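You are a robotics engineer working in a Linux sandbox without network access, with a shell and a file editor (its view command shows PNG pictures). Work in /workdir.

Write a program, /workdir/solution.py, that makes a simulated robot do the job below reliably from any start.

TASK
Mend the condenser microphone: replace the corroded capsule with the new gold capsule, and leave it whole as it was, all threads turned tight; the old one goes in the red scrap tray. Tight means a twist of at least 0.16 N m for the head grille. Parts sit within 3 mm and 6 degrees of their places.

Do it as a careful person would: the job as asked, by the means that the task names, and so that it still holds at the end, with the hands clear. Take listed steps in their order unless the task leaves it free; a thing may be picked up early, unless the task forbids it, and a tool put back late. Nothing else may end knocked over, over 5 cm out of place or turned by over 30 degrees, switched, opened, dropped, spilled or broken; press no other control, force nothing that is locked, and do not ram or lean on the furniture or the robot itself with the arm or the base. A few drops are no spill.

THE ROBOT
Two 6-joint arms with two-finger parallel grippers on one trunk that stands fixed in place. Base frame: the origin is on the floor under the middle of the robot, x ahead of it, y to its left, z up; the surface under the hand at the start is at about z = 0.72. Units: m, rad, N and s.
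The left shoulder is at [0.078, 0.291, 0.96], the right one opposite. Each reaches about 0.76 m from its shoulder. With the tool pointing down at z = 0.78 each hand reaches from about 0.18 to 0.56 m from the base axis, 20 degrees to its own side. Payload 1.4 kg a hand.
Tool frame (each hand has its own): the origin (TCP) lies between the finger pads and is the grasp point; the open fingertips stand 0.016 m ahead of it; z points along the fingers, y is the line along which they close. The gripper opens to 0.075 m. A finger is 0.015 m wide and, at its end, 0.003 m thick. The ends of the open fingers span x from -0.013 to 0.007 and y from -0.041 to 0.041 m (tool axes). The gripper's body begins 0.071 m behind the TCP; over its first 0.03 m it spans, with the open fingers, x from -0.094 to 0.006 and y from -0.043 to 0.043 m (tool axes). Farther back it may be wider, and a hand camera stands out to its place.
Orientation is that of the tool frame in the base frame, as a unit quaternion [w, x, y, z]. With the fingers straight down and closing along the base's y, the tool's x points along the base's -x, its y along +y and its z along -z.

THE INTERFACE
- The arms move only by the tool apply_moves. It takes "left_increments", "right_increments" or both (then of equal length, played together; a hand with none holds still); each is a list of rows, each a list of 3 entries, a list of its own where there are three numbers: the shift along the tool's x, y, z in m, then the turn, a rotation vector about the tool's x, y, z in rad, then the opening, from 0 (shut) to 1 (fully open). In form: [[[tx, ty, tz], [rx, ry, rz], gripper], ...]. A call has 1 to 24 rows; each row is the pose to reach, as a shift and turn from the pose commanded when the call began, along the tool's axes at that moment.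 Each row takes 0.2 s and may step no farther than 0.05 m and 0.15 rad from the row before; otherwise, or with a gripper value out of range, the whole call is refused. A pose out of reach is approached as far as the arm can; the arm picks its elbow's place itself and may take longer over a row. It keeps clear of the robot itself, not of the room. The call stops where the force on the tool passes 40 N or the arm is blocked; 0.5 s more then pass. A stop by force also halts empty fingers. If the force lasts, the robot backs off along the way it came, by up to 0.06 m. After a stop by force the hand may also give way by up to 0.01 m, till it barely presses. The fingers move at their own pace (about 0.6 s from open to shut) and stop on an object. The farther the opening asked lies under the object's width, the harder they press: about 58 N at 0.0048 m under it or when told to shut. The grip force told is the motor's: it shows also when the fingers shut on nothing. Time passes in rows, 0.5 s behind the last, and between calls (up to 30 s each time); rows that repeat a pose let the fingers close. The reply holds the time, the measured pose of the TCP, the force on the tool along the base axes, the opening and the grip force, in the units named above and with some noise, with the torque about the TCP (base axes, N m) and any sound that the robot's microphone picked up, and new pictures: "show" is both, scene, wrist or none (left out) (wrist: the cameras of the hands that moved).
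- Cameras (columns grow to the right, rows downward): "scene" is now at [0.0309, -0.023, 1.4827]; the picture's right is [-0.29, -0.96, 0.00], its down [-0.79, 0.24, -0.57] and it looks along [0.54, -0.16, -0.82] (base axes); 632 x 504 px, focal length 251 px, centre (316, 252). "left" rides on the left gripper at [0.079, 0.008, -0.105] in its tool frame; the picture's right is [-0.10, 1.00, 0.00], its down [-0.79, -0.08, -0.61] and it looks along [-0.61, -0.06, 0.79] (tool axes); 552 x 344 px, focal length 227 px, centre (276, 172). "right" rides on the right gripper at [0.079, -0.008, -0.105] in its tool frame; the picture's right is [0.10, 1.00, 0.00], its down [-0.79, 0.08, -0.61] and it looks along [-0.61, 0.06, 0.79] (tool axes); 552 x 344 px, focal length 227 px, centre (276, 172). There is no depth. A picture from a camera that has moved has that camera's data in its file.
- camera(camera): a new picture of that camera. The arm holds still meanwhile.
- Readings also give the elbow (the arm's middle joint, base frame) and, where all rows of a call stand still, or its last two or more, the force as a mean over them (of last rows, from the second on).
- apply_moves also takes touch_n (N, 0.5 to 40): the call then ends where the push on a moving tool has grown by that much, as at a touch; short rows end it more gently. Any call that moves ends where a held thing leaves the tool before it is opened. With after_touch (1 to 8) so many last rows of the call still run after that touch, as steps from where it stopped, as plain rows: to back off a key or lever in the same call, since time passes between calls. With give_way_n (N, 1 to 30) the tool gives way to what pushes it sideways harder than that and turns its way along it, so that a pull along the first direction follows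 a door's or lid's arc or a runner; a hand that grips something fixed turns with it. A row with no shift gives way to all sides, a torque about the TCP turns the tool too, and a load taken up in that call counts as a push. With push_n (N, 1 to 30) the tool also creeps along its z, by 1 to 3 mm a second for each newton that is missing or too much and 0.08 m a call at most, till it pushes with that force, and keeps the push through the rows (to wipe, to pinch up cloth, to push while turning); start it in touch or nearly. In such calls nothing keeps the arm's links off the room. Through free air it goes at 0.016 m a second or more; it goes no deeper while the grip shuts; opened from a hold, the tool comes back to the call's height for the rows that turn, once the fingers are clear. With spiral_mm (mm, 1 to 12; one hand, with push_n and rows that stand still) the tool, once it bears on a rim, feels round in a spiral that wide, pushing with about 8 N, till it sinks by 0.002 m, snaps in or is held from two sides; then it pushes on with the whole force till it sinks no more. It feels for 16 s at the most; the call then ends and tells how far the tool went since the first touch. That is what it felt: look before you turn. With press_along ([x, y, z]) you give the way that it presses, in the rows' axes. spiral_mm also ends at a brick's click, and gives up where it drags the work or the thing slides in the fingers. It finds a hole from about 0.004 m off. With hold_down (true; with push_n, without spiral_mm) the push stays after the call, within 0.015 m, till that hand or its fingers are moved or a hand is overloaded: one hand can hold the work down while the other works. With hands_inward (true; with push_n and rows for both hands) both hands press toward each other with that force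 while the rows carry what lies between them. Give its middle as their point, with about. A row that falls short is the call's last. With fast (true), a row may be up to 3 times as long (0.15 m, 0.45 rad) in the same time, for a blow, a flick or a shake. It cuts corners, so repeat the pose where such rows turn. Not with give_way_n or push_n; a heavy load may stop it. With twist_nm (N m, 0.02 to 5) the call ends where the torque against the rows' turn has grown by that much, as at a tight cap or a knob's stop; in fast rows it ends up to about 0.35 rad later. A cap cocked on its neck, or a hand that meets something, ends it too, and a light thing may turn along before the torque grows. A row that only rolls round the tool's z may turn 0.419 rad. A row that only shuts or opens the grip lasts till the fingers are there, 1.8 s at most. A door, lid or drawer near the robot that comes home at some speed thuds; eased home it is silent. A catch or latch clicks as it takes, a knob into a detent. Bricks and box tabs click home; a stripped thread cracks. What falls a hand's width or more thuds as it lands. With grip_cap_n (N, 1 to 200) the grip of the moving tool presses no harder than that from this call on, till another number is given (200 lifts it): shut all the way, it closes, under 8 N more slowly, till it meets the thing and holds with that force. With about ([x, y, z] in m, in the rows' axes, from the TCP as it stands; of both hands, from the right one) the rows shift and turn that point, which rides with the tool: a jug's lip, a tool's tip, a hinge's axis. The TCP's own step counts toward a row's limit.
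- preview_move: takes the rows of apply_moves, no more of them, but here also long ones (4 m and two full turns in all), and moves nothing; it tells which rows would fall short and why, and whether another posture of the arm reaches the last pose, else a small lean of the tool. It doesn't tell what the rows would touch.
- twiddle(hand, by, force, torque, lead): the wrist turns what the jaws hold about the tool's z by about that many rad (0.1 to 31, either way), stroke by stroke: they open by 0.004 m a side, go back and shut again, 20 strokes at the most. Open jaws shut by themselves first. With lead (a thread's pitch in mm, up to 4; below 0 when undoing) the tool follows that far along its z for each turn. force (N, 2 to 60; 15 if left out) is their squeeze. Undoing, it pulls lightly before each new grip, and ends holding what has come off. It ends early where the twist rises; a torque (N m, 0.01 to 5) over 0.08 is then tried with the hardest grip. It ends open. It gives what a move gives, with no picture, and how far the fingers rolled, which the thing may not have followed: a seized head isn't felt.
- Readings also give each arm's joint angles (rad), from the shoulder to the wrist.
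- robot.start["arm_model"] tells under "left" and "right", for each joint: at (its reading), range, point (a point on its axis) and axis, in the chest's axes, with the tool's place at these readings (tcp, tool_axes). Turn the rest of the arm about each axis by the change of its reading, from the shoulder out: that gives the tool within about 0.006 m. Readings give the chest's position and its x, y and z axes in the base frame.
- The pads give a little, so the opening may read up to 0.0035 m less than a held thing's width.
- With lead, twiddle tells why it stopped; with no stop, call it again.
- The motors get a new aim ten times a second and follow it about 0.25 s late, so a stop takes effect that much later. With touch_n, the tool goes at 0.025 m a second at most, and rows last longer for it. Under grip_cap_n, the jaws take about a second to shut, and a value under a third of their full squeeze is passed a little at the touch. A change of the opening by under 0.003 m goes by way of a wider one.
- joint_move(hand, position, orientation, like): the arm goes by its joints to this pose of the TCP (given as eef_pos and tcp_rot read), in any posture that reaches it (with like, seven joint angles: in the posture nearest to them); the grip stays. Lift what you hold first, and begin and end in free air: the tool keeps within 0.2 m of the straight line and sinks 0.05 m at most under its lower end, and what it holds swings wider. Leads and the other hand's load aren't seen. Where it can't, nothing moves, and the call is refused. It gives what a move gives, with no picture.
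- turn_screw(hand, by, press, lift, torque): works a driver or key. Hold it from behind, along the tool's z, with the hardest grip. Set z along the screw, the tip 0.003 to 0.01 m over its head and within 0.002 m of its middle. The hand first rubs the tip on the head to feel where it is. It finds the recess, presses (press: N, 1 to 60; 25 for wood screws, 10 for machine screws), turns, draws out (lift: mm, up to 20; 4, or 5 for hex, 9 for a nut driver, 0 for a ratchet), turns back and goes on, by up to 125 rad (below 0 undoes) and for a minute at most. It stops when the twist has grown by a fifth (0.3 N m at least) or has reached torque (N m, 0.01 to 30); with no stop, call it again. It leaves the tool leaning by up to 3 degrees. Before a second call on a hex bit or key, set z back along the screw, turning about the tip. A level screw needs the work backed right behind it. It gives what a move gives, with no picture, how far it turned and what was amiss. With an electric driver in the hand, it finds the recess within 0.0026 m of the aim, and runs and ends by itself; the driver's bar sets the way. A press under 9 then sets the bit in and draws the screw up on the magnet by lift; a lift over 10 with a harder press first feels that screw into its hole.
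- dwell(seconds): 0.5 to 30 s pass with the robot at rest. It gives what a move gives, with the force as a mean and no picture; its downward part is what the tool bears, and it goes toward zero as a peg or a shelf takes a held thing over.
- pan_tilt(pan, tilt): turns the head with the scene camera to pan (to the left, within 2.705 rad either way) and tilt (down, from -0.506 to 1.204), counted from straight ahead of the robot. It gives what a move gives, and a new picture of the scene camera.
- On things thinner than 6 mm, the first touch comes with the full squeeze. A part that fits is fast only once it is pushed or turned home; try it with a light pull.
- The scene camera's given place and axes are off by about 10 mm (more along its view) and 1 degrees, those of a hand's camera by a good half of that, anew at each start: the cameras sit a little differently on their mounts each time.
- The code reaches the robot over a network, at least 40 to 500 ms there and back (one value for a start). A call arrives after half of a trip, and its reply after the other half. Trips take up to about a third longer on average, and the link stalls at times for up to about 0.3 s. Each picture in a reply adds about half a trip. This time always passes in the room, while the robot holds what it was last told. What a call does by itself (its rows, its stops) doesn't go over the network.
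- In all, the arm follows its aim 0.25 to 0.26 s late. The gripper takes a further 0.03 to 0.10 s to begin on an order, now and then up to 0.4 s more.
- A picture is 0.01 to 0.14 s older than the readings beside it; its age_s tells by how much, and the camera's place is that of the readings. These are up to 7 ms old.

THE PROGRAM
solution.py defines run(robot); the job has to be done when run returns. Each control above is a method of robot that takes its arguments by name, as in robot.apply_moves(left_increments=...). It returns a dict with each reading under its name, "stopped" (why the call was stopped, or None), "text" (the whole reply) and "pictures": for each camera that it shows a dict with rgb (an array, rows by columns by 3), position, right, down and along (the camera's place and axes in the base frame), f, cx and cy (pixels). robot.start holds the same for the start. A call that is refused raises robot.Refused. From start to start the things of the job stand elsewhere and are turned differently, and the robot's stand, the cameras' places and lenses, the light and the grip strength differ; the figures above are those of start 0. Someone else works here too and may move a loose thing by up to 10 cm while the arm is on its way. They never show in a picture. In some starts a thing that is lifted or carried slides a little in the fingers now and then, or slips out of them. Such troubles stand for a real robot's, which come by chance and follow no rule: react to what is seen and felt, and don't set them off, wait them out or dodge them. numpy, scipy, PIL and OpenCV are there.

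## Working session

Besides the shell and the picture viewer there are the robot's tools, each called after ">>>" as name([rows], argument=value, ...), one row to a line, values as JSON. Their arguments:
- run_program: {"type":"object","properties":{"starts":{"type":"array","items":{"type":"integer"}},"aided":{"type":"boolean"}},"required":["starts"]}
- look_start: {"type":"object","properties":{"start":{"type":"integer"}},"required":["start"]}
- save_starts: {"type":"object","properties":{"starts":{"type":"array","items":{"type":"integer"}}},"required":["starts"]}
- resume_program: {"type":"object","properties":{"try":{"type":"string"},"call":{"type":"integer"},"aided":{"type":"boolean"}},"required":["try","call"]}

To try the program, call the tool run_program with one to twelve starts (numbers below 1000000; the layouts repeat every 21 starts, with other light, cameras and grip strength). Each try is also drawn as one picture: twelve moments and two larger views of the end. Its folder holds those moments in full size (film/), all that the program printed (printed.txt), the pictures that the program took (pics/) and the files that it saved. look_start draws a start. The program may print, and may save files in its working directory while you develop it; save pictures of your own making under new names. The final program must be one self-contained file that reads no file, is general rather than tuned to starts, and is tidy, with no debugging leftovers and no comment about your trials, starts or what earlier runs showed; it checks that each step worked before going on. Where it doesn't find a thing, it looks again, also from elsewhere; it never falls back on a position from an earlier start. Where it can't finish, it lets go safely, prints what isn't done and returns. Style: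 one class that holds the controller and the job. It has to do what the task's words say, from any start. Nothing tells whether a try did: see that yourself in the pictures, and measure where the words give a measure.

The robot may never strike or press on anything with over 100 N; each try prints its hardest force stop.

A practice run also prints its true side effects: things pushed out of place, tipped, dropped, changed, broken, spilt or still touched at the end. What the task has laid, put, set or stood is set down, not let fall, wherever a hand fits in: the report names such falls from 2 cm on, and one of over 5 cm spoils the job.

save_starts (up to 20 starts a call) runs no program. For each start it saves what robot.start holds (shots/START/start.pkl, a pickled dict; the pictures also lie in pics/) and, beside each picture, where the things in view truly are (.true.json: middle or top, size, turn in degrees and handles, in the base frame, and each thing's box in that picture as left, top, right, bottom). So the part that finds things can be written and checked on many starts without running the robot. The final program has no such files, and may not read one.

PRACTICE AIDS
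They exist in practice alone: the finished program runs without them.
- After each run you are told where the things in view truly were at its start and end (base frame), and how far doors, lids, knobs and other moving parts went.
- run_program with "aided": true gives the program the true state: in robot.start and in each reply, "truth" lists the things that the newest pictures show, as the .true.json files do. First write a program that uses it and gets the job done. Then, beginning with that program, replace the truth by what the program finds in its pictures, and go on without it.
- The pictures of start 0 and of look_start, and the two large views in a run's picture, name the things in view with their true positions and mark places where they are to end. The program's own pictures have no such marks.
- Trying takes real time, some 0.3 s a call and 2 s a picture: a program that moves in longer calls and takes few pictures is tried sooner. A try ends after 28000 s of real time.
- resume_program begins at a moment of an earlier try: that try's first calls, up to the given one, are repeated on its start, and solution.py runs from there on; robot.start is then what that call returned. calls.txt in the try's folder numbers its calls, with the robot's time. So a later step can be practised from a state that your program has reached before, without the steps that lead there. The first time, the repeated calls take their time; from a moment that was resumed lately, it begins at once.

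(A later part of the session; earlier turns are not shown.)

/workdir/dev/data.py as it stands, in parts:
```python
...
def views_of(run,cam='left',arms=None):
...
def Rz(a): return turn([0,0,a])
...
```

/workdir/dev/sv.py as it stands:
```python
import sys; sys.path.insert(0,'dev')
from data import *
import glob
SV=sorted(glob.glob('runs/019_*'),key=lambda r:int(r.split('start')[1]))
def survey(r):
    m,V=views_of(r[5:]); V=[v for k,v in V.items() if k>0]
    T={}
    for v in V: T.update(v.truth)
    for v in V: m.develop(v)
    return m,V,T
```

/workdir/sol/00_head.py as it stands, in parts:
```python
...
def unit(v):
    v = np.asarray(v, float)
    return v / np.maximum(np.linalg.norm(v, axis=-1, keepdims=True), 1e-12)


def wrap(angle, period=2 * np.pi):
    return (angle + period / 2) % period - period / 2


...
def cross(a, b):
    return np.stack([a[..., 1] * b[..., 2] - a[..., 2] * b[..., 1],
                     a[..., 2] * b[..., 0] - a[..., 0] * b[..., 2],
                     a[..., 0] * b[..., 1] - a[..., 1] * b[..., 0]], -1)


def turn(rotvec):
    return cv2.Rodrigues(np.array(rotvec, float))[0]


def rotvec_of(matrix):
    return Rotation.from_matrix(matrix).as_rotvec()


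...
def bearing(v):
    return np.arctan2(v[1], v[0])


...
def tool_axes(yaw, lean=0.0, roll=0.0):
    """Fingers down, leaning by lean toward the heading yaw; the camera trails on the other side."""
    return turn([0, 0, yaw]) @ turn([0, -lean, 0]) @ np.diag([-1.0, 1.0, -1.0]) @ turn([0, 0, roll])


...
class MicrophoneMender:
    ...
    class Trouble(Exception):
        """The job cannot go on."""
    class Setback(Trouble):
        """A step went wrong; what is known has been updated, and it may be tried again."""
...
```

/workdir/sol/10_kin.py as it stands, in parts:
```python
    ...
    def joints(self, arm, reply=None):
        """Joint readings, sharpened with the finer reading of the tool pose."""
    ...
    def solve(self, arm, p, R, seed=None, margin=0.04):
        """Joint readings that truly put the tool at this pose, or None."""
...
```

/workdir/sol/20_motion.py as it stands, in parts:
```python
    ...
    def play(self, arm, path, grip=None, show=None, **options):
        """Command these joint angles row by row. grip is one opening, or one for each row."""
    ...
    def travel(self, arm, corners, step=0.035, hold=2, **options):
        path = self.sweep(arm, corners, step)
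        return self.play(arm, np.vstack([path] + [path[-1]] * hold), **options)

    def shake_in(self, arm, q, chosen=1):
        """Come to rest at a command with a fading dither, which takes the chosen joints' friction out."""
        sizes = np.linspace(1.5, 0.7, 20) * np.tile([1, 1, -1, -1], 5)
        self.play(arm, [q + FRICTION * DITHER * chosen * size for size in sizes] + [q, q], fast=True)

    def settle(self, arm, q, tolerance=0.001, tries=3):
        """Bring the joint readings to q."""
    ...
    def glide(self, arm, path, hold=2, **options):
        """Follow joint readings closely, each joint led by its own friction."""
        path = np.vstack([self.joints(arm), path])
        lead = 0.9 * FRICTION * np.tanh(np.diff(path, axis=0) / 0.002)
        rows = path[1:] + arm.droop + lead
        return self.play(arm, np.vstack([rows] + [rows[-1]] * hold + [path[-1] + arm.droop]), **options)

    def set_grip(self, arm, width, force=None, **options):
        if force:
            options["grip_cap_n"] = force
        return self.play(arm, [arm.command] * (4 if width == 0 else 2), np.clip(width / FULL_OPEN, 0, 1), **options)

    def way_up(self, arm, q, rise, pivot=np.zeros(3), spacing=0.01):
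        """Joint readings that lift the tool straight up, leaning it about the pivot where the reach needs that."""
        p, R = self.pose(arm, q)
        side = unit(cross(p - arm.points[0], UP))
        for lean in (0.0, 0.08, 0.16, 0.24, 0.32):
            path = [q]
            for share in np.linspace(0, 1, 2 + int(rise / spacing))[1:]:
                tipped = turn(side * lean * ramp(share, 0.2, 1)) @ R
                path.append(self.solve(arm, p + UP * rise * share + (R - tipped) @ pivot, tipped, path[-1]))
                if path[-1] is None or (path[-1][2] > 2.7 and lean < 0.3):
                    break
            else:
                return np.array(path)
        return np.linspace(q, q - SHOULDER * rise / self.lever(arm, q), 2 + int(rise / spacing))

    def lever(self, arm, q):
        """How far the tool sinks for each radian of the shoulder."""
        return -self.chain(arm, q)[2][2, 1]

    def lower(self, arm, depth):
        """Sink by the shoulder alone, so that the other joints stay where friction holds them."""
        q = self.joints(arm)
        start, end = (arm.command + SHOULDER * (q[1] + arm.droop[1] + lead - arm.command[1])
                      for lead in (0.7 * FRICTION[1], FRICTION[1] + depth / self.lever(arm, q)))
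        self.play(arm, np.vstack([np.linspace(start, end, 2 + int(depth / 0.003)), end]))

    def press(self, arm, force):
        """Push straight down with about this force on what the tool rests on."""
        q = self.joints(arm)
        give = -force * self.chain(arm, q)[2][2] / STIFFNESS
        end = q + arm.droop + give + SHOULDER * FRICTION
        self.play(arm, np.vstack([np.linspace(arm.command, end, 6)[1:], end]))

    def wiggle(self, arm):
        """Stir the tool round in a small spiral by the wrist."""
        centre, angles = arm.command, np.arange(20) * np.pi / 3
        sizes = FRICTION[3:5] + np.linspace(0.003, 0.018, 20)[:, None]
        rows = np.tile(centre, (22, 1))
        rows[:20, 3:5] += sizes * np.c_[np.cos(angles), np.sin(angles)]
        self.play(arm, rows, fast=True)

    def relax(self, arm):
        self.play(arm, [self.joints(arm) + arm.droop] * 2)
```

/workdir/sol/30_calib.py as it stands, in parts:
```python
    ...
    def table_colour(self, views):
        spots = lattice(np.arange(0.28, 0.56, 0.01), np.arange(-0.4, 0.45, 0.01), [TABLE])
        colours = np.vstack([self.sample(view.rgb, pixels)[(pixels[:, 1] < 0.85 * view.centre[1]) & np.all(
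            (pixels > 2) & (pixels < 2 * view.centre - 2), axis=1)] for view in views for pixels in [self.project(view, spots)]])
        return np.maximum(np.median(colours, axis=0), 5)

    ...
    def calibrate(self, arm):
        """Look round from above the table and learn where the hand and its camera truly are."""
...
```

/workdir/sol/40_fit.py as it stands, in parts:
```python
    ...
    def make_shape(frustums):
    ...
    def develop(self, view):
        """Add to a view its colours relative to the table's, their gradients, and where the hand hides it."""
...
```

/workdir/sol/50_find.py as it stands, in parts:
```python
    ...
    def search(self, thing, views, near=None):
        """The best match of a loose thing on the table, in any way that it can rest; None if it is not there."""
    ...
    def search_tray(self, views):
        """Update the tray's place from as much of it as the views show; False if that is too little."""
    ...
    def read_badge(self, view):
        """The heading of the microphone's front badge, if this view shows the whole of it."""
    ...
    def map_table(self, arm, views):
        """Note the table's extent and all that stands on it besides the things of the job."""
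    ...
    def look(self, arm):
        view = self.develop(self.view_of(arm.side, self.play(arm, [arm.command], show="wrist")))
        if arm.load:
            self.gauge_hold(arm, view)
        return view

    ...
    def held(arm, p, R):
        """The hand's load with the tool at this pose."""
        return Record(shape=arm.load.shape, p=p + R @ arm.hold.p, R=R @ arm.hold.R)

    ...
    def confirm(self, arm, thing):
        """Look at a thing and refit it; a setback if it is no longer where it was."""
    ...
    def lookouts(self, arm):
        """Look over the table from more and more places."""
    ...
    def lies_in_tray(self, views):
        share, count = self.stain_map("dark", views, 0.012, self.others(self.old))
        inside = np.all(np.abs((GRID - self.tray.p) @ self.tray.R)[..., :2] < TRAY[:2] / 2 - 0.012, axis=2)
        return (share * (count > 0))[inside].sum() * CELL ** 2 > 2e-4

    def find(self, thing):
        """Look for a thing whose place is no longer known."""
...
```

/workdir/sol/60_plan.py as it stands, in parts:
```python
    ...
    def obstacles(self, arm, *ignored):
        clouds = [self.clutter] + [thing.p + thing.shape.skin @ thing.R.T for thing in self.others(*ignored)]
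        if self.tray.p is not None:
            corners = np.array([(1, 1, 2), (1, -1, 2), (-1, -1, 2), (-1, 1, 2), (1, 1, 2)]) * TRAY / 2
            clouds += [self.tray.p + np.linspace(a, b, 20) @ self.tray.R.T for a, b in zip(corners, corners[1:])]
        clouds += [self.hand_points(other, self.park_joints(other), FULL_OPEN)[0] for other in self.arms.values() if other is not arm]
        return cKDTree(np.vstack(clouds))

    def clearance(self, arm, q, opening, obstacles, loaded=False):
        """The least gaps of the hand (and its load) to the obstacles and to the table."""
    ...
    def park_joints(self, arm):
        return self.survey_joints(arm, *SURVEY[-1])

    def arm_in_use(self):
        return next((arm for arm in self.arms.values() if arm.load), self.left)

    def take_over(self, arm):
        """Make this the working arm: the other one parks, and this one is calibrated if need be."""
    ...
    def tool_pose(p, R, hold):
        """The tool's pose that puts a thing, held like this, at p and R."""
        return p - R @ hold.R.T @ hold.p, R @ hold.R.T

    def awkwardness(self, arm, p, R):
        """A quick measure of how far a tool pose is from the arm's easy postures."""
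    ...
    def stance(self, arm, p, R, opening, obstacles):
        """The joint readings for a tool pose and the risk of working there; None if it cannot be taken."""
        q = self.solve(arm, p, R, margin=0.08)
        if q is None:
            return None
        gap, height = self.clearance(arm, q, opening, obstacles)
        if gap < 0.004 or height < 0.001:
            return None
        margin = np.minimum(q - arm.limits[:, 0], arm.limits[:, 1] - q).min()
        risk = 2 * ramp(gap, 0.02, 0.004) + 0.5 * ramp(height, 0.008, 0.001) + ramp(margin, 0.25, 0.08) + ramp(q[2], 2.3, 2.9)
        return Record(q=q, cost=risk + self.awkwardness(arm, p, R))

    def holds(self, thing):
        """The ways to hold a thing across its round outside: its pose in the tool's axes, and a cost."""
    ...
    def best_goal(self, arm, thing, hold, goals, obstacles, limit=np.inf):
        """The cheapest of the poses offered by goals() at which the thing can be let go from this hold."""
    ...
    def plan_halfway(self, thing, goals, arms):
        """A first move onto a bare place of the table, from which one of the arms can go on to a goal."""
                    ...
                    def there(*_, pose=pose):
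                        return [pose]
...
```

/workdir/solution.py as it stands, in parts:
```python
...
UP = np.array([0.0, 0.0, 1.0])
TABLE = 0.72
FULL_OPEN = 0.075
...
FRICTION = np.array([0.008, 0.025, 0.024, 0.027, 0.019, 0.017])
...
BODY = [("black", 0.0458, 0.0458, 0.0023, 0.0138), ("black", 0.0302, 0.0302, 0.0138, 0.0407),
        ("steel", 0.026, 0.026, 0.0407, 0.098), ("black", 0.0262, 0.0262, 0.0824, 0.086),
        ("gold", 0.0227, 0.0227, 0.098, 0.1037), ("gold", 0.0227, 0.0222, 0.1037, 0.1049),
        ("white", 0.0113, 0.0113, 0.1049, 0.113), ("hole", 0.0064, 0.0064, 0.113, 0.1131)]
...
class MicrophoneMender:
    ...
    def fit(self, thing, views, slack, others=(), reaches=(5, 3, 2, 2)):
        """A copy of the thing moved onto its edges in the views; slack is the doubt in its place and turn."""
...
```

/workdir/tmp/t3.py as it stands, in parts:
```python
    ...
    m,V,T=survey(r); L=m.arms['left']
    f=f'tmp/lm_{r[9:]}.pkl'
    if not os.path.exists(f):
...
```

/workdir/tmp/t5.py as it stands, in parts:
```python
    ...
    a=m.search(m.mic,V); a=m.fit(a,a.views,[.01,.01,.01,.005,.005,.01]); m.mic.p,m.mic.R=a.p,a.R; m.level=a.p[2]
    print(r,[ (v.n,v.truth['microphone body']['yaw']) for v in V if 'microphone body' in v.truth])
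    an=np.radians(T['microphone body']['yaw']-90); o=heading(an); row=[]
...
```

```bash
cd /workdir; cat > sol/70_job.py <<'E'

    # ------------------------------------------------------------------ picking and placing

    def miss(self, arm, q):
        """How far the tool is from where these joint readings would put it."""
        return self.pose(arm, q)[0] - self.pose(arm)[0]

    def come_down(self, arm, q, rise, pivot=np.zeros(3)):
        """Glide straight down to these readings from about rise above them."""
        self.glide(arm, self.way_up(arm, q, rise, pivot)[::-1])

    def lift(self, arm, rise):
        pivot = arm.hold.p if arm.load else np.zeros(3)
        self.glide(arm, self.way_up(arm, self.joints(arm), rise, pivot)[1:])

    def reach_for(self, arm, thing, hold):
        q = self.solve(arm, *self.tool_pose(thing.p, thing.R, hold))
        if q is None:
            raise self.Setback(f"the {thing.name} is out of reach")
        return q

    def grasp(self, arm, thing):
        self.set_grip(arm, 0, thing.squeeze)
        if abs(self.state[arm.side + "_width"] - thing.width) > 0.004:
            self.set_grip(arm, thing.opening)
            raise self.Setback(f"the fingers did not close on the {thing.name}")

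    def take(self, arm, thing):
        """Note that the thing is now in the hand."""
        p, R = self.pose(arm)
        arm.hold = Record(p=(thing.p - p) @ R, R=R.T @ thing.R)
        arm.load, thing.on = thing, "hand"

    def let_go(self, arm, on, width):
        thing, pose = arm.load, self.held(arm, *self.pose(arm))
        thing.p, thing.R, thing.on, arm.load = pose.p, pose.R, on, None
        self.set_grip(arm, width)

    def pick(self, arm, thing, hold):
        rise = 0.075 if thing is self.grille else 0.06
        self.go(arm, self.way_up(arm, self.reach_for(arm, thing, hold), rise)[-1], thing.opening)
        self.confirm(arm, thing)
        self.come_down(arm, self.reach_for(arm, thing, hold), rise)
        for _ in range(3):
            view = self.confirm(arm, thing)
            q = self.reach_for(arm, thing, hold)
            if np.linalg.norm(self.miss(arm, q) @ view.tool_R * [0.7, 1, 0.7]) < 0.0015:
                break
            self.settle(arm, q, 0.0015, 2)
        if thing is self.old and thing.on == "mic":
            self.note_facing(view)
        self.grasp(arm, thing)
        self.take(arm, thing)
        self.lift(arm, rise)
        self.look(arm)

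    def bring(self, thing, goals, finish):
        """One leg of bringing a thing to one of its goals; finish(arm, goals) puts it there."""
        if thing.on != "hand":
            arms = list(self.arms.values()) if thing is self.old else [self.left]
            plan = next(filter(None, (self.plan(arm, thing, goals) for arm in arms)), None)
            if plan is None:
                (plan, goals), finish = self.plan_halfway(thing, goals, arms), self.set_down
            self.take_over(plan.arm)
            self.pick(plan.arm, thing, plan.hold)
        arm = self.arm_in_use()
        if not self.best_goal(arm, thing, arm.hold, goals, self.obstacles(arm)):
            goals, finish = self.aside, self.set_down
        finish(arm, goals)

    def goal_for(self, arm, goals):
        goal = self.best_goal(arm, arm.load, arm.hold, goals, self.obstacles(arm))
        if goal is None:
            raise self.Setback(f"the {arm.load.name} cannot be put down as it is held")
        return goal

    def hover(self, arm, goals, rise):
        self.go(arm, self.way_up(arm, self.goal_for(arm, goals).q, rise, arm.hold.p)[-1])

    def land(self, arm, goals, on):
        """Lower the load until it rests, let go and rise."""
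        goal = self.goal_for(arm, goals)
        self.come_down(arm, self.way_up(arm, goal.q, 0.008)[-1], 0.045, arm.hold.p)
        self.look(arm)
        load = self.held(arm, *self.pose(arm))
        gap = (load.p + load.shape.skin @ load.R.T)[:, 2].min() - (goal.p + load.shape.skin @ goal.R.T)[:, 2].min()
        self.lower(arm, max(gap, 0) + 0.004)
        self.let_go(arm, on, min(arm.load.opening, arm.load.width + 0.02))
        self.lift(arm, 0.075)

    def set_down(self, arm, goals):
        thing = arm.load
        self.hover(arm, goals, 0.055)
        self.land(arm, goals, "table")
        thing.R = turn(UP * bearing(thing.R[:, 0])) if thing.R[2, 2] > 0.98 else thing.R
        self.confirm(arm, thing)

    def scrap(self, arm, goals):
        self.hover(arm, goals, 0.07)
        before = self.tray.p
        if not self.search_tray([self.look(arm)]) or np.linalg.norm(self.tray.p - before) > 0.025:
            if not any(self.search_tray(views) for views in self.lookouts(arm)):
                raise self.Trouble("the scrap tray cannot be found")
            raise self.Setback("the scrap tray is not where it was")
        self.land(arm, goals, "lost")
        self.set_grip(arm, FULL_OPEN)
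        if self.lies_in_tray([self.look(arm)]):
            self.old.on, self.old.p, self.old.home = "tray", None, True

    # ------------------------------------------------------------------ fitting parts to the microphone

    def note_facing(self, view):
        """Keep the old capsule's heading for the new one, and where the badge is beside it."""
        self.facing, self.badge = bearing(self.old.R[:, 1]), self.read_badge(view)

    def follow_badge(self, view):
        badge = self.read_badge(view)
        if badge is not None and self.badge is not None and abs(wrap(badge - self.badge)) > 0.06:
            self.facing, self.badge = self.facing + wrap(badge - self.badge), badge

    def off_axis(self, arm, q=None):
        """Where the foot of the load is in the microphone's own axes."""
        load = self.held(arm, *self.pose(arm, q))
        return (load.p + load.R[:, 2] * load.shape.skin[:, 2].min() - self.mic.p) @ self.mic.R

    def entry_joints(self, arm, goals, entry):
        """The readings at which the load, lined up, has its foot at the height entry."""
        goal, foot = self.goal_for(arm, goals), arm.load.shape.skin[:, 2].min()
        p = self.mic.p + self.mic.R[:, 2] * entry - goal.R[:, 2] * foot
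        q = self.solve(arm, *self.tool_pose(p, goal.R, arm.hold), goal.q)
        return goal.q if q is None else q

    def entry_miss(self, arm, entry):
        """By how much the foot would miss the axis if the shoulder alone lowered it to the height entry."""
        q = self.joints(arm)
        for _ in range(3):
            q[1] += (self.off_axis(arm, q)[2] - entry) / self.lever(arm, q)
        return self.off_axis(arm, q)[:2]

    def trim(self, arm, entry):
        """Take out the last of the miss with the wrist alone."""
        wrist = np.array([0, 0, 0, 1, 1, 0])
        for _ in range(4):
            miss, q = self.entry_miss(arm, entry), self.joints(arm)
            if np.linalg.norm(miss) < 0.0005:
                break
            steps = np.array([(self.off_axis(arm, q + 0.001 * np.eye(6)[k]) - self.off_axis(arm, q)) / 0.001 for k in (1, 3, 4)])
            change = np.linalg.solve(steps.T, -np.r_[miss, 0.0])
            self.shake_in(arm, arm.command + np.r_[0, 0, 0, 0.8 * change[1:], 0], wrist)

    def line_up(self, arm, goals, entry):
        """Hold the load a little over the height entry, so that the shoulder will lower it onto the axis."""
        for _ in range(3):
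            q = self.entry_joints(arm, goals, entry)
            self.settle(arm, q - SHOULDER * 0.006 / self.lever(arm, q), 0.002, 2)
            self.follow_badge(self.confirm(arm, self.mic))
            twist = rotvec_of(self.held(arm, *self.pose(arm)).R.T @ self.goal_for(arm, goals).R)
            if (np.linalg.norm(self.entry_miss(arm, entry)) < 0.003 and self.off_axis(arm)[2] > entry + 0.002
                    and np.linalg.norm(twist * [1, 1, arm.load is not self.grille]) < 0.03):
                break
        if arm.hold.support < 0.5:
            raise self.Setback(f"the {arm.load.name} cannot be made out in the fingers")
        self.trim(arm, entry)

    def enter(self, arm, goals, entry, home):
        """Lower the load's foot past the height entry, down to home at least."""
        for _ in range(4):
            self.line_up(arm, goals, entry)
            self.lower(arm, self.off_axis(arm)[2] - home + 0.004)
            if self.off_axis(arm)[2] > home:
                self.wiggle(arm)
            self.confirm(arm, self.mic)
            foot = self.off_axis(arm)
            if foot[2] < home and np.linalg.norm(foot[:2]) < 0.002:
                return
            self.lift(arm, 0.008)
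        raise self.Setback(f"the {arm.load.name} does not go into its place")

    def approach_mic(self, arm, goals, rise, entry):
        self.hover(arm, goals, rise)
        self.follow_badge(self.confirm(arm, self.mic))
        q = self.way_up(arm, self.entry_joints(arm, goals, entry), 0.008)[-1]
        self.come_down(arm, q, rise - 0.015, arm.hold.p)

    def plug_in(self, arm, goals):
        socket = BODY[-1][3]
        self.approach_mic(arm, goals, 0.045, socket)
        self.enter(arm, goals, socket, socket - 0.003)
        self.heard = ""
        for force in (4, 7, 10):
            if "snap" not in self.heard:
                self.press(arm, force)
        self.relax(arm)
        self.let_go(arm, "mic", self.gold.opening)
        self.lift(arm, 0.05)
        self.confirm(arm, self.gold)
        turned = wrap(bearing(self.gold.R[:, 1]) - self.facing, np.pi)
        height = (self.gold.p - self.mic.p) @ self.mic.R[:, 2]
        self.gold.home = self.heard.endswith("snap") and abs(turned) < 0.06 and height < CAPSULE_SEAT + 0.002
        if not self.gold.home:
            raise self.Setback("the gold capsule is not seated true")

    def put_on(self, arm, goals):
        self.heard = ""
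        self.approach_mic(arm, goals, 0.075, BOSS_TOP)
        self.enter(arm, goals, BOSS_TOP, BOSS_TOP - 0.0003)
        self.relax(arm)
        self.let_go(arm, "mic", FULL_OPEN)
        self.lift(arm, 0.075)
        if "pop" in self.heard:
            self.gold.home = False
            raise self.Setback("the gold capsule came loose")

    # ------------------------------------------------------------------ the thread

    def turning_joints(self, arm):
        """The readings, at no roll, that put the wrist's roll axis on the microphone's."""
        R = tool_axes(bearing(self.mic.p - arm.points[0]))
        q = self.solve(arm, self.mic.p + self.mic.R[:, 2] * GRILLE_SEAT - R @ ROLL_AXIS, R)
        if q is None:
            raise self.Trouble("the microphone stands out of reach")
        return q * (1 - ROLL)

    def straddle(self, arm):
        """Bring the open fingers down round the grille on the microphone; returns the command for it."""
        self.take_over(arm)
        self.go(arm, self.way_up(arm, self.turning_joints(arm), 0.075, ROLL_AXIS)[-1], FULL_OPEN)
        self.confirm(arm, self.mic)
        self.come_down(arm, self.turning_joints(arm), 0.075, ROLL_AXIS)
        self.confirm(arm, self.mic)
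        self.settle(arm, self.turning_joints(arm))
        return arm.command * (1 - ROLL)

    def roll(self, arm, base, angle, **options):
        """Turn the wrist alone, to this angle."""
        count = 1 + int(abs(angle - arm.command[5]) / (0.4 if options.get("fast") else 0.138))
        return self.play(arm, np.linspace(arm.command, base + ROLL * angle, count + 1)[1:], **options)

    def regrip(self, arm, base, angle):
        if arm.grip < 1:
            self.set_grip(arm, FULL_OPEN)
        self.roll(arm, base, angle, fast=True)
        self.grasp(arm, self.grille)

    def comes_free(self, arm):
        """Pull lightly on the grille, and tell whether it follows."""
        rest, height = arm.command, self.pose(arm)[0][2]
        self.glide(arm, self.way_up(arm, self.joints(arm), 0.014, ROLL_AXIS, 0.005)[1:])
        if self.pose(arm)[0][2] > height + 0.007:
            return True
        self.play(arm, [rest] * 2)
        return False

    def unscrew(self):
        arm = self.left
        base = self.straddle(arm)
        for stroke in range(10):
            self.regrip(arm, base, -1.9)
            if stroke >= 5:
                self.roll(arm, base, 0.0)
                if self.comes_free(arm):
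                    break
            self.roll(arm, base, 1.9)
        else:
            self.set_grip(arm, FULL_OPEN)
            raise self.Trouble("the grille does not come off")
        p, R = self.pose(arm)
        self.mic.shape = self.make_shape(BODY)
        self.grille.p, self.grille.R = p + R @ ROLL_AXIS - UP * 0.005, np.eye(3)
        self.take(arm, self.grille)
        self.lift(arm, 0.068)
        for capsule in (self.old, self.gold):
            if capsule.on == "mic" and capsule.p is None:
                capsule.p = self.mic.p + UP * capsule.seat
        self.confirm(arm, self.old if self.old.on == "mic" else self.mic)

    def screw_down(self):
        arm = self.left
        base = self.straddle(arm)
        self.grille.on = "thread"
        for _ in range(9):
            self.regrip(arm, base, 1.65)
            if self.roll(arm, base, -1.65, twist_nm=0.25)["stopped"]:
                break
        else:
            self.set_grip(arm, FULL_OPEN)
            self.grille.on = "mic"
            raise self.Setback("the grille's thread does not take")
        twist = self.tighten(arm, base)
        self.set_grip(arm, FULL_OPEN)
        self.roll(arm, base, 0.0, fast=True)
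        self.lift(arm, 0.075)
        self.confirm(arm, self.grille)
        gap = (self.grille.p - self.mic.p) @ self.mic.R[:, 2] - GRILLE_SEAT
        self.grille.home = twist > 0.25 and gap < 0.0015
        if not self.grille.home:
            raise self.Setback("the grille is not tight on its seat")

    def tighten(self, arm, base):
        """Wind the wrist's spring up against the grille in small steps; returns the twist that it bears."""
        twist = 0.0
        for _ in range(6):
            self.play(arm, [base + ROLL * (self.joints(arm)[5] - 0.095)] * 3)
            twist = STIFFNESS[5] * (self.joints(arm)[5] - arm.command[5] - FRICTION[5])
            if twist > 0.33:
                break
        self.play(arm, [base + ROLL * self.joints(arm)[5]] * 2)
        return twist

    # ------------------------------------------------------------------ the job

    def survey(self):
        right = self.arms["right"]
        self.travel(right, self.park_joints(right))
        views = self.calibrate(self.left)
        for rise in (0.0, -0.01, 0.01):
            self.level = TABLE + rise
            guess = self.search(self.mic, views)
            if guess:
                break
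        else:
            raise self.Trouble("the microphone cannot be found")
        self.put(self.mic, self.fit(guess, guess.views, [0.01] * 3 + [0.005] * 3))
        self.level = self.mic.p[2]
        guess = self.search(self.gold, views)
        if guess:
            self.put(self.gold, guess)
        if not self.search_tray(views):
            raise self.Trouble("the scrap tray cannot be found")
        self.map_table(self.left, views)

    def advance(self):
        """Do what the job needs next."""
        lost = [thing for thing in self.things if thing.on == "lost"]
        if lost and (lost[0] is self.mic or not self.arm_in_use().load):
            self.take_over(self.arm_in_use())
            self.find(lost[0])
        elif self.gold.home and self.grille.on in ("mic", "thread"):
            self.screw_down()
        elif self.gold.home:
            self.bring(self.grille, self.on_boss, self.put_on)
        elif self.grille.on == "thread":
            self.unscrew()
        elif self.grille.on in ("hand", "mic"):
            self.bring(self.grille, self.aside, self.set_down)
        elif not self.old.home:
            self.bring(self.old, self.in_tray, self.scrap)
        else:
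            self.bring(self.gold, self.in_socket, self.plug_in)

    def stand_clear(self):
        for arm in self.arms.values():
            if arm.load:
                self.set_down(arm, self.aside)
            if arm.calibrated:
                self.set_grip(arm, FULL_OPEN)
                self.go(arm, self.park_joints(arm))

    def mend(self):
        try:
            self.survey()
            for _ in range(24):
                try:
                    self.advance()
                except self.Setback as setback:
                    print(f"Trying again: {setback}.")
                if self.grille.home:
                    break
        except (self.Trouble, self.robot.Refused) as trouble:
            print(f"Giving up: {trouble}.")
        try:
            self.stand_clear()
        except (self.Trouble, self.robot.Refused) as trouble:
            print(f"The hands could not be parked: {trouble}.")
        for thing, task in ((self.old, "in the scrap tray"), (self.gold, "seated"), (self.grille, "screwed back on tight")):
            print(f"The {thing.name} is {task}." if thing.home else f"Not done: the {thing.name} is not {task}.")
E
cat > tmp/t7.py <<'E'
import sys; sys.path.insert(0,'dev')
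from sv import *
import time
def sv2(r):
    m,V=views_of(r[5:]); V=[v for k,v in V.items() if k>0]; L=m.left
    L.droop=np.zeros(6); L.white=m.table_colour(V); T={}
    for v in V: m.develop(v); T.update(v.truth)
    L.landmarks=pickle.load(open(f'tmp/lm_{r[9:]}.pkl','rb'))
    g=m.search(m.mic,V); m.put(m.mic,m.fit(g,g.views,[.01]*3+[.005]*3)); m.level=m.mic.p[2]
    m.put(m.gold,m.search(m.gold,V)); m.search_tray(V); m.map_table(L,V)
    return m,V,T
def desc(m,arm,p,R):
    out=unit((p-arm.points[0])*[1,1,0]); side=cross(UP,out)
    return f'lean{np.arctan2(R[:,2]@out,-R[2,2]):.2f} sw{R[:,2]@side:.2f} roll{np.arctan2(R[:,0]@side,R[:,1]@side):.2f}'
def show(m,tag,thing,goals):
    t=time.time(); pl=None
    for arm in m.arms.values():
        pl=m.plan(arm,thing,goals)
        if pl: break
    if not pl: print('  ',tag,'NONE',round(time.time()-t,1)); return
    g=m.best_goal(arm,thing,pl.hold,goals,m.obstacles(arm,thing))
    print('  ',tag,arm.side,f'cost {pl.cost:.2f} t{time.time()-t:.1f} hold',pl.hold.p[2],'up',pl.hold.R[:,2].round(2),'pick',desc(m,arm,*m.tool_pose(thing.p,thing.R,pl.hold)),'put',desc(m,arm,*m.tool_pose(g.p,g.R,pl.hold)),g.p.round(3),'tilt',round(np.arccos(min(1,g.R[2,2])),2)); return g
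if __name__=='__main__':
  for r in SV[:10]:
    m,V,T=sv2(r); L=m.left; print(r,L.white,m.mic.p,m.gold.p)
    q=m.turning_joints(L); w=m.way_up(L,q,0.075,ROLL_AXIS); print('   turn',q,'hover',w[-1],desc(m,L,*m.pose(L,w[-1])))
    m.mic.shape=m.make_shape(BODY); m.facing=np.radians(T['microphone body']['yaw']+90)
    m.old.p=m.mic.p+UP*CAPSULE_SEAT; m.old.R=Rz(m.facing-np.pi/2)
    p,R=m.pose(L,q); hold=Record(p=ROLL_AXIS,R=R.T); t=time.time()
    g=m.best_goal(L,m.grille,hold,m.aside,m.obstacles(L)); print('   aside',g.p,g.cost,desc(m,L,*m.pose(L,g.q)),round(time.time()-t,1))
    m.grille.p,m.grille.R,m.grille.on=g.p,g.R,'table'
    show(m,'old',m.old,m.in_tray); m.old.p=None
    show(m,'gold',m.gold,m.in_socket); m.gold.p=m.mic.p+UP*CAPSULE_SEAT; m.gold.on='mic'
    show(m,'grille',m.grille,m.on_boss)
E
python tmp/t7.py
```

```text
runs/019_start0 [159. 136. 114.] [0.3397 0.1277 0.7175] [0.4561 0.093  0.749 ]
   turn [ 0.55    0.3508  1.9748  0.8567  1.5433 -0.    ] hover [0.55   0.2436 1.7964 1.1423 1.5433 0.    ] lean0.00 sw-0.00 roll-0.02
   aside [ 0.3    -0.06    0.7508] 0.9936774128473191 lean0.00 sw-0.00 roll-0.07 0.1
   old left cost 1.83 t1.6 hold 0.006 up [ 0.1  0.  -1. ] pick lean-0.02 sw-0.10 roll-1.39 put lean0.70 sw0.00 roll-0.00 [ 0.447 -0.228  0.747] tilt 0.8
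   gold left cost 1.07 t0.1 hold 0.006 up [-0.2   0.   -0.98] pick lean0.05 sw0.19 roll-1.31 put lean0.04 sw0.20 roll-1.39 [0.342 0.127 0.855] tilt 0.0
   grille left cost 0.38 t0.2 hold 0.004 up [-0.3   0.   -0.96] pick lean0.29 sw-0.06 roll0.19 put lean0.30 sw0.05 roll-0.15 [0.342 0.127 0.854] tilt 0.0
runs/019_start1 [137. 122. 104.] [0.4688 0.2719 0.7175] [0.5815 0.3685 0.748 ]
   turn [ 0.065   0.6282  1.5399  0.942   1.5551 -0.    ] hover [0.065  0.5554 1.35   1.2047 1.5551 0.    ] lean0.00 sw-0.00 roll-0.01
   aside [0.38   0.14   0.7508] 0.11334797186777977 lean0.00 sw0.00 roll-0.02 0.0
   old left cost 0.49 t0.2 hold 0.006 up [ 0.1  0.  -1. ] pick lean-0.10 sw-0.01 roll-0.07 put lean0.70 sw0.00 roll0.00 [ 0.468 -0.104  0.747] tilt 0.8
   gold left cost 0.52 t0.1 hold 0.006 up [-0.2   0.   -0.98] pick lean0.10 sw-0.18 roll1.04 put lean0.20 sw0.01 roll-0.06 [0.471 0.273 0.855] tilt 0.0
   grille left cost 0.39 t0.4 hold 0.004 up [-0.3   0.   -0.96] pick lean0.30 sw0.02 roll-0.07 put lean0.30 sw0.02 roll-0.06 [0.471 0.273 0.854] tilt 0.0
runs/019_start3 [148. 130. 104.] [0.5226 0.2098 0.7142] [0.5334 0.4209 0.7458]
   turn [0.1898 0.8776 1.11   1.1442 1.5715 0.    ] hover [ 0.1898  0.8541  0.8538  1.424   1.5715 -0.    ] lean0.00 sw0.00 roll0.09
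   aside [0.36   0.14   0.7475] 0.17071655845051026 lean-0.00 sw0.00 roll0.20 0.0
   old left cost 0.79 t0.6 hold 0.006 up [-0.89  0.   -0.45] pick lean1.10 sw-0.08 roll0.04 put lean0.25 sw-0.00 roll-0.00 [0.54  0.06  0.743] tilt 0.85
   gold left cost 0.52 t0.1 hold 0.006 up [-0.34  0.   -0.94] pick lean0.15 sw0.32 roll-1.12 put lean0.35 sw-0.03 roll0.08 [0.524 0.211 0.852] tilt 0.0
   grille left cost 0.38 t0.4 hold 0.004 up [-0.3   0.   -0.96] pick lean0.30 sw0.03 roll-0.10 put lean0.29 sw0.06 roll-0.19 [0.524 0.211 0.851] tilt 0.0
runs/019_start5 [137. 128. 107.] [0.4795 0.037  0.7211] [ 0.4562 -0.0672  0.753 ]
   turn [ 0.558   1.0108  0.8513  1.2072  1.6259 -0.    ] hover [ 0.558   0.9014  0.7595  1.3283  1.6258 -0.    ] lean0.08 sw-0.00 roll-0.02
   aside [0.34   0.14   0.7544] 0.23836189167935032 lean0.00 sw0.00 roll0.02 0.0
   old right cost 0.63 t1.8 hold 0.006 up [-0.61  0.   -0.8 ] pick lean0.49 sw-0.43 roll0.68 put lean-0.20 sw-0.00 roll-0.00 [ 0.456 -0.312  0.75 ] tilt 0.85
   gold left cost 0.26 t0.1 hold 0.006 up [-0.2   0.   -0.98] pick lean0.20 sw-0.01 roll0.06 put lean0.18 sw0.09 roll-0.45 [0.481 0.037 0.859] tilt 0.0
   grille left cost 0.62 t0.9 hold 0.004 up [-0.3   0.   -0.96] pick lean0.30 sw0.04 roll-0.12 put lean0.26 sw0.16 roll-0.55 [0.481 0.037 0.858] tilt 0.0
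runs/019_start6 [133. 119.  99.] [0.4778 0.1071 0.7143] [0.6561 0.253  0.7456]
   turn [0.4307 0.8275 1.2052 1.1073 1.5433 0.    ] hover [ 0.4307  0.7891  0.9734  1.3775  1.5433 -0.    ] lean0.00 sw-0.00 roll0.01
   aside [0.36   0.22   0.7476] 0.37341695456121526 lean0.00 sw-0.00 roll0.21 0.0
   old right cost 0.55 t1.4 hold 0.006 up [-0.72  0.   -0.7 ] pick lean0.79 sw-0.15 roll0.15 put lean0.00 sw0.00 roll-0.70 [ 0.556 -0.256  0.744] tilt 0.8
   gold left cost 2.53 t0.8 hold 0.012 up [-0.05 -0.39 -0.92] pick lean0.40 sw0.07 roll-1.61 put lean0.37 sw-0.17 roll-1.03 [0.48  0.107 0.852] tilt 0.0
   grille left cost 0.45 t0.3 hold 0.004 up [-0.3   0.   -0.96] pick lean0.30 sw-0.04 roll0.13 put lean0.30 sw0.01 roll-0.04 [0.48  0.107 0.851] tilt 0.0
runs/019_start10 [146. 128. 102.] [0.5407 0.2153 0.7093] [0.5031 0.4277 0.7423]
   turn [ 0.173   0.974   0.9484  1.2232  1.6083 -0.    ] hover [ 0.1729  0.8463  0.8879  1.3314  1.6081 -0.    ] lean0.08 sw-0.00 roll-0.02
   aside [0.38   0.14   0.7426] 0.11536515988422466 lean0.00 sw-0.00 roll0.10 0.0
   old left cost 1.15 t0.6 hold 0.006 up [-0.95  0.   -0.32] pick lean1.23 sw-0.30 roll0.10 put lean0.50 sw0.00 roll0.00 [ 0.448 -0.16   0.74 ] tilt 0.75
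   gold left cost 1.27 t0.2 hold 0.006 up [-0.48  0.   -0.88] pick lean0.24 sw0.43 roll-1.05 put lean0.48 sw-0.15 roll0.28 [0.543 0.216 0.847] tilt 0.0
   grille left cost 0.37 t0.4 hold 0.004 up [-0.3   0.   -0.96] pick lean0.30 sw0.02 roll-0.07 put lean0.30 sw0.05 roll-0.17 [0.543 0.216 0.846] tilt 0.0
runs/019_start14 [120. 105.  84.] [0.3085 0.1734 0.7211] [0.4135 0.1956 0.7285]
   turn [ 0.4653  0.1735  2.1907  0.7199  1.6008 -0.    ] hover [0.4653 0.0538 2.0007 1.0295 1.6008 0.    ] lean0.00 sw0.00 roll-0.02
   aside [0.38   0.44   0.7544] 1.2351904543068113 lean0.00 sw0.00 roll0.09 0.1
   old left cost 0.51 t0.2 hold 0.006 up [ 0.1  0.  -1. ] pick lean-0.08 sw-0.07 roll-0.72 put lean0.70 sw0.00 roll-0.00 [ 0.44  -0.024  0.751] tilt 0.8
   gold NONE 0.6
   grille left cost 1.11 t1.1 hold -0.008 up [-0.1  0.  -1. ] pick lean0.10 sw-0.00 roll0.02 put lean0.09 sw-0.03 roll0.33 [0.31  0.174 0.858] tilt 0.0
runs/019_start15 [163. 138. 108.] [0.5579 0.1806 0.7113] [0.5822 0.0925 0.745 ]
   turn [0.2342 1.1397 0.6362 1.4183 1.5677 0.    ] hover [0.2342 0.8779 0.8448 1.3114 1.5678 0.    ] lean0.16 sw0.00 roll0.01
   aside [0.36   0.16   0.7446] 0.17276397307701513 lean0.00 sw0.00 roll-0.22 0.0
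   old right cost 2.69 t1.3 hold 0.006 up [-0.82  0.39 -0.42] pick lean0.98 sw-0.66 roll0.85 put lean0.25 sw-0.00 roll-0.00 [ 0.58  -0.264  0.739] tilt 0.92
   gold left cost 2.10 t0.3 hold 0.006 up [-0.34  0.   -0.94] pick lean0.33 sw0.10 roll-0.29 put lean0.35 sw0.00 roll-0.01 [0.559 0.181 0.849] tilt 0.0
   grille left cost 0.61 t0.8 hold 0.004 up [-0.3   0.   -0.96] pick lean0.30 sw0.01 roll-0.04 put lean0.18 sw-0.24 roll0.94 [0.559 0.181 0.848] tilt 0.0
runs/019_start19 [141. 116.  91.] [0.5075 0.0836 0.7116] [0.3484 0.2981 0.7472]
   turn [0.4465 1.0213 0.8405 1.2407 1.5689 0.    ] hover [0.4465 0.9009 0.7705 1.3511 1.569  0.    ] lean0.08 sw-0.00 roll0.01
   aside [0.34   0.08   0.7449] 0.42864437147367884 lean0.00 sw-0.00 roll0.21 0.0
   old left cost 1.33 t0.5 hold 0.006 up [-0.05 -0.2  -0.98] pick lean0.18 sw-0.11 roll-0.80 put lean0.70 sw0.00 roll0.00 [ 0.496 -0.164  0.744] tilt 0.68
   gold left cost 0.52 t0.1 hold 0.006 up [-0.2   0.   -0.98] pick lean0.14 sw-0.14 roll0.76 put lean0.14 sw0.14 roll-0.77 [0.51  0.085 0.849] tilt 0.0
   grille left cost 0.51 t0.4 hold 0.004 up [-0.3   0.   -0.96] pick lean0.30 sw-0.04 roll0.12 put lean0.27 sw0.13 roll-0.44 [0.51  0.085 0.848] tilt 0.0
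runs/019_start20 [157. 137. 112.] [0.3522 0.1607 0.7209] [0.452  0.4328 0.7521]
   turn [ 0.4386  0.3247  1.9902  0.7479  1.5539 -0.    ] hover [0.4386 0.2191 1.8077 1.036  1.5539 0.    ] lean-0.00 sw0.00 roll-0.04
   aside [0.5    0.1    0.7542] 0.6271545645673328 lean0.00 sw0.00 roll0.41 0.0
   old left cost 0.47 t0.1 hold 0.006 up [ 0.1  0.  -1. ] pick lean-0.09 sw0.05 roll0.50 put lean0.70 sw-0.00 roll0.00 [ 0.484 -0.192  0.751] tilt 0.8
   gold left cost 0.30 t0.1 hold 0.006 up [-0.34  0.   -0.94] pick lean0.31 sw-0.15 roll0.42 put lean0.31 sw-0.17 roll0.48 [0.354 0.162 0.859] tilt 0.0
   grille left cost 0.56 t0.3 hold 0.004 up [-0.3   0.   -0.96] pick lean0.28 sw-0.11 roll0.35 put lean0.22 sw-0.20 roll0.74 [0.354 0.162 0.857] tilt 0.0
```

```bash
cd /workdir; sed -i 's/ramp(q\[2\], 2.3, 2.9)/ramp(q[2], 0.8, 0.3)/' sol/60_plan.py; sed -i 's/(path\[-1\]\[2\] > 2.7 and lean < 0.3)/path[-1][2] < min(0.55, q[2] - 0.05)/' sol/20_motion.py; cat > tmp/t8.py <<'E'
import sys; sys.path.insert(0,'tmp')
from t7 import *
m,V,T=sv2(SV[6]); L=m.left
m.mic.shape=m.make_shape(BODY); m.facing=np.radians(T['microphone body']['yaw']+90)
print(m.gold.p,m.gold.R,m.level); ob=m.obstacles(L,m.gold)
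for h in m.holds(m.gold):
    p,R=m.tool_pose(m.gold.p,m.gold.R,h); a=m.awkwardness(L,p,R)
    if np.isfinite(a) and h.p[2]>0.01:
        q=m.solve(L,p,R,margin=0.08)
        if q is not None:
            c=m.clearance(L,q,0.054,ob)
            if c[1]>-0.002:
                g=m.best_goal(L,m.gold,h,m.in_socket,ob)
                print(h.R[:,2].round(2),desc(m,L,p,R),np.round(c,4),g and g.cost)
E
python tmp/t8.py
```

```text
[0.4135 0.1956 0.7285] [[ 0.9961 -0.0107 -0.0872]
 [-0.0878 -0.134  -0.9871]
 [-0.0011  0.9909 -0.1345]] 0.7210758407653298
[-0.74  0.56 -0.37] lean0.17 sw0.53 roll2.03 [-0.0041  0.0015] None
[-0.78  0.56 -0.26] lean0.10 sw0.41 roll2.00 [-0.0016  0.0013] None
[-0.81  0.56 -0.14] lean0.04 sw0.29 roll1.98 [-0.0051  0.0013] None
[-0.83  0.56 -0.02] lean-0.02 sw0.15 roll1.97 [0.0004 0.0013] None
[-0.82  0.56  0.11] lean-0.08 sw0.01 roll1.97 [-0.0031  0.001 ] None
[-0.79  0.56  0.23] lean-0.14 sw-0.12 roll1.98 [-0.0023  0.    ] None
[-0.82  0.39 -0.42] lean0.07 sw0.56 roll1.79 [0.0081 0.0021] None
[-0.87  0.39 -0.29] lean0.04 sw0.43 roll1.78 [0.0084 0.002 ] None
[-0.91  0.39 -0.16] lean0.01 sw0.29 roll1.77 [0.0089 0.0019] None
[-0.92  0.39 -0.02] lean-0.02 sw0.15 roll1.77 [0.0081 0.0019] None
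[-0.91  0.39  0.12] lean-0.05 sw0.01 roll1.77 [0.0092 0.0018] None
[-0.89  0.39  0.25] lean-0.08 sw-0.14 roll1.78 [0.0112 0.0008] None
[-0.87  0.2  -0.44] lean-0.04 sw0.57 roll1.55 [-0.0015  0.0028] None
[-0.93  0.2  -0.31] lean-0.03 sw0.44 roll1.56 [0.0084 0.0027] None
[-0.97  0.2  -0.17] lean-0.03 sw0.30 roll1.57 [0.0179 0.0026] None
[-0.98  0.2  -0.02] lean-0.03 sw0.15 roll1.57 [0.0199 0.0026] None
[-0.97  0.2   0.13] lean-0.03 sw0.00 roll1.58 [0.019  0.0026] None
[-0.94  0.2   0.27] lean-0.03 sw-0.15 roll1.58 [0.0188 0.0016] None
[-0.89  0.   -0.45] lean-0.15 sw0.56 roll1.31 [0.0055 0.0035] None
[-0.95  0.   -0.32] lean-0.10 sw0.43 roll1.34 [0.0163 0.0034] None
[-0.99  0.   -0.17] lean-0.06 sw0.29 roll1.36 [0.0233 0.0033] None
[-1.    0.   -0.02] lean-0.03 sw0.15 roll1.37 [0.0245 0.0033] None
[-0.99  0.    0.13] lean-0.00 sw0.01 roll1.38 [0.024  0.0034] None
[-0.96  0.    0.28] lean0.03 sw-0.14 roll1.38 [0.0263 0.0024] None
[-0.87 -0.2  -0.44] lean-0.25 sw0.53 roll1.08 [0.0099 0.0029] None
[-0.93 -0.2  -0.31] lean-0.17 sw0.41 roll1.12 [0.0198 0.0027] None
[-0.97 -0.2  -0.17] lean-0.10 sw0.28 roll1.15 [0.023  0.0026] None
[-0.98 -0.2  -0.02] lean-0.04 sw0.15 roll1.17 [0.0233 0.0026] None
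[-0.97 -0.2   0.13] lean0.02 sw0.01 roll1.18 [0.0261 0.0027] None
[-0.94 -0.2   0.27] lean0.08 sw-0.13 roll1.18 [0.0255 0.0017] None
[-0.82 -0.39 -0.42] lean-0.33 sw0.48 roll0.86 [0.0091 0.0022] None
[-0.87 -0.39 -0.29] lean-0.23 sw0.38 roll0.91 [0.0182 0.002 ] None
[-0.91 -0.39 -0.16] lean-0.13 sw0.27 roll0.95 [0.0277 0.0019] None
[-0.92 -0.39 -0.02] lean-0.04 sw0.15 roll0.97 [0.0228 0.002 ] None
[-0.91 -0.39  0.12] lean0.05 sw0.02 roll0.98 [0.0209 0.0019] None
[-0.89 -0.39  0.25] lean0.13 sw-0.10 roll0.98 [0.0223 0.0009] None
[-0.74 -0.56 -0.37] lean-0.40 sw0.43 roll0.65 [0.0011 0.0015] None
[-0.78 -0.56 -0.26] lean-0.27 sw0.34 roll0.70 [0.0088 0.0014] None
[-0.81 -0.56 -0.14] lean-0.16 sw0.25 roll0.74 [0.024  0.0013] None
[-0.83 -0.56 -0.02] lean-0.04 sw0.15 roll0.77 [0.0264 0.0013] None
[-0.82 -0.56  0.11] lean0.06 sw0.04 roll0.78 [0.0204 0.0011] None
[-0.79 -0.56  0.23] lean0.17 sw-0.06 roll0.78 [0.0168 0.0001] None
```

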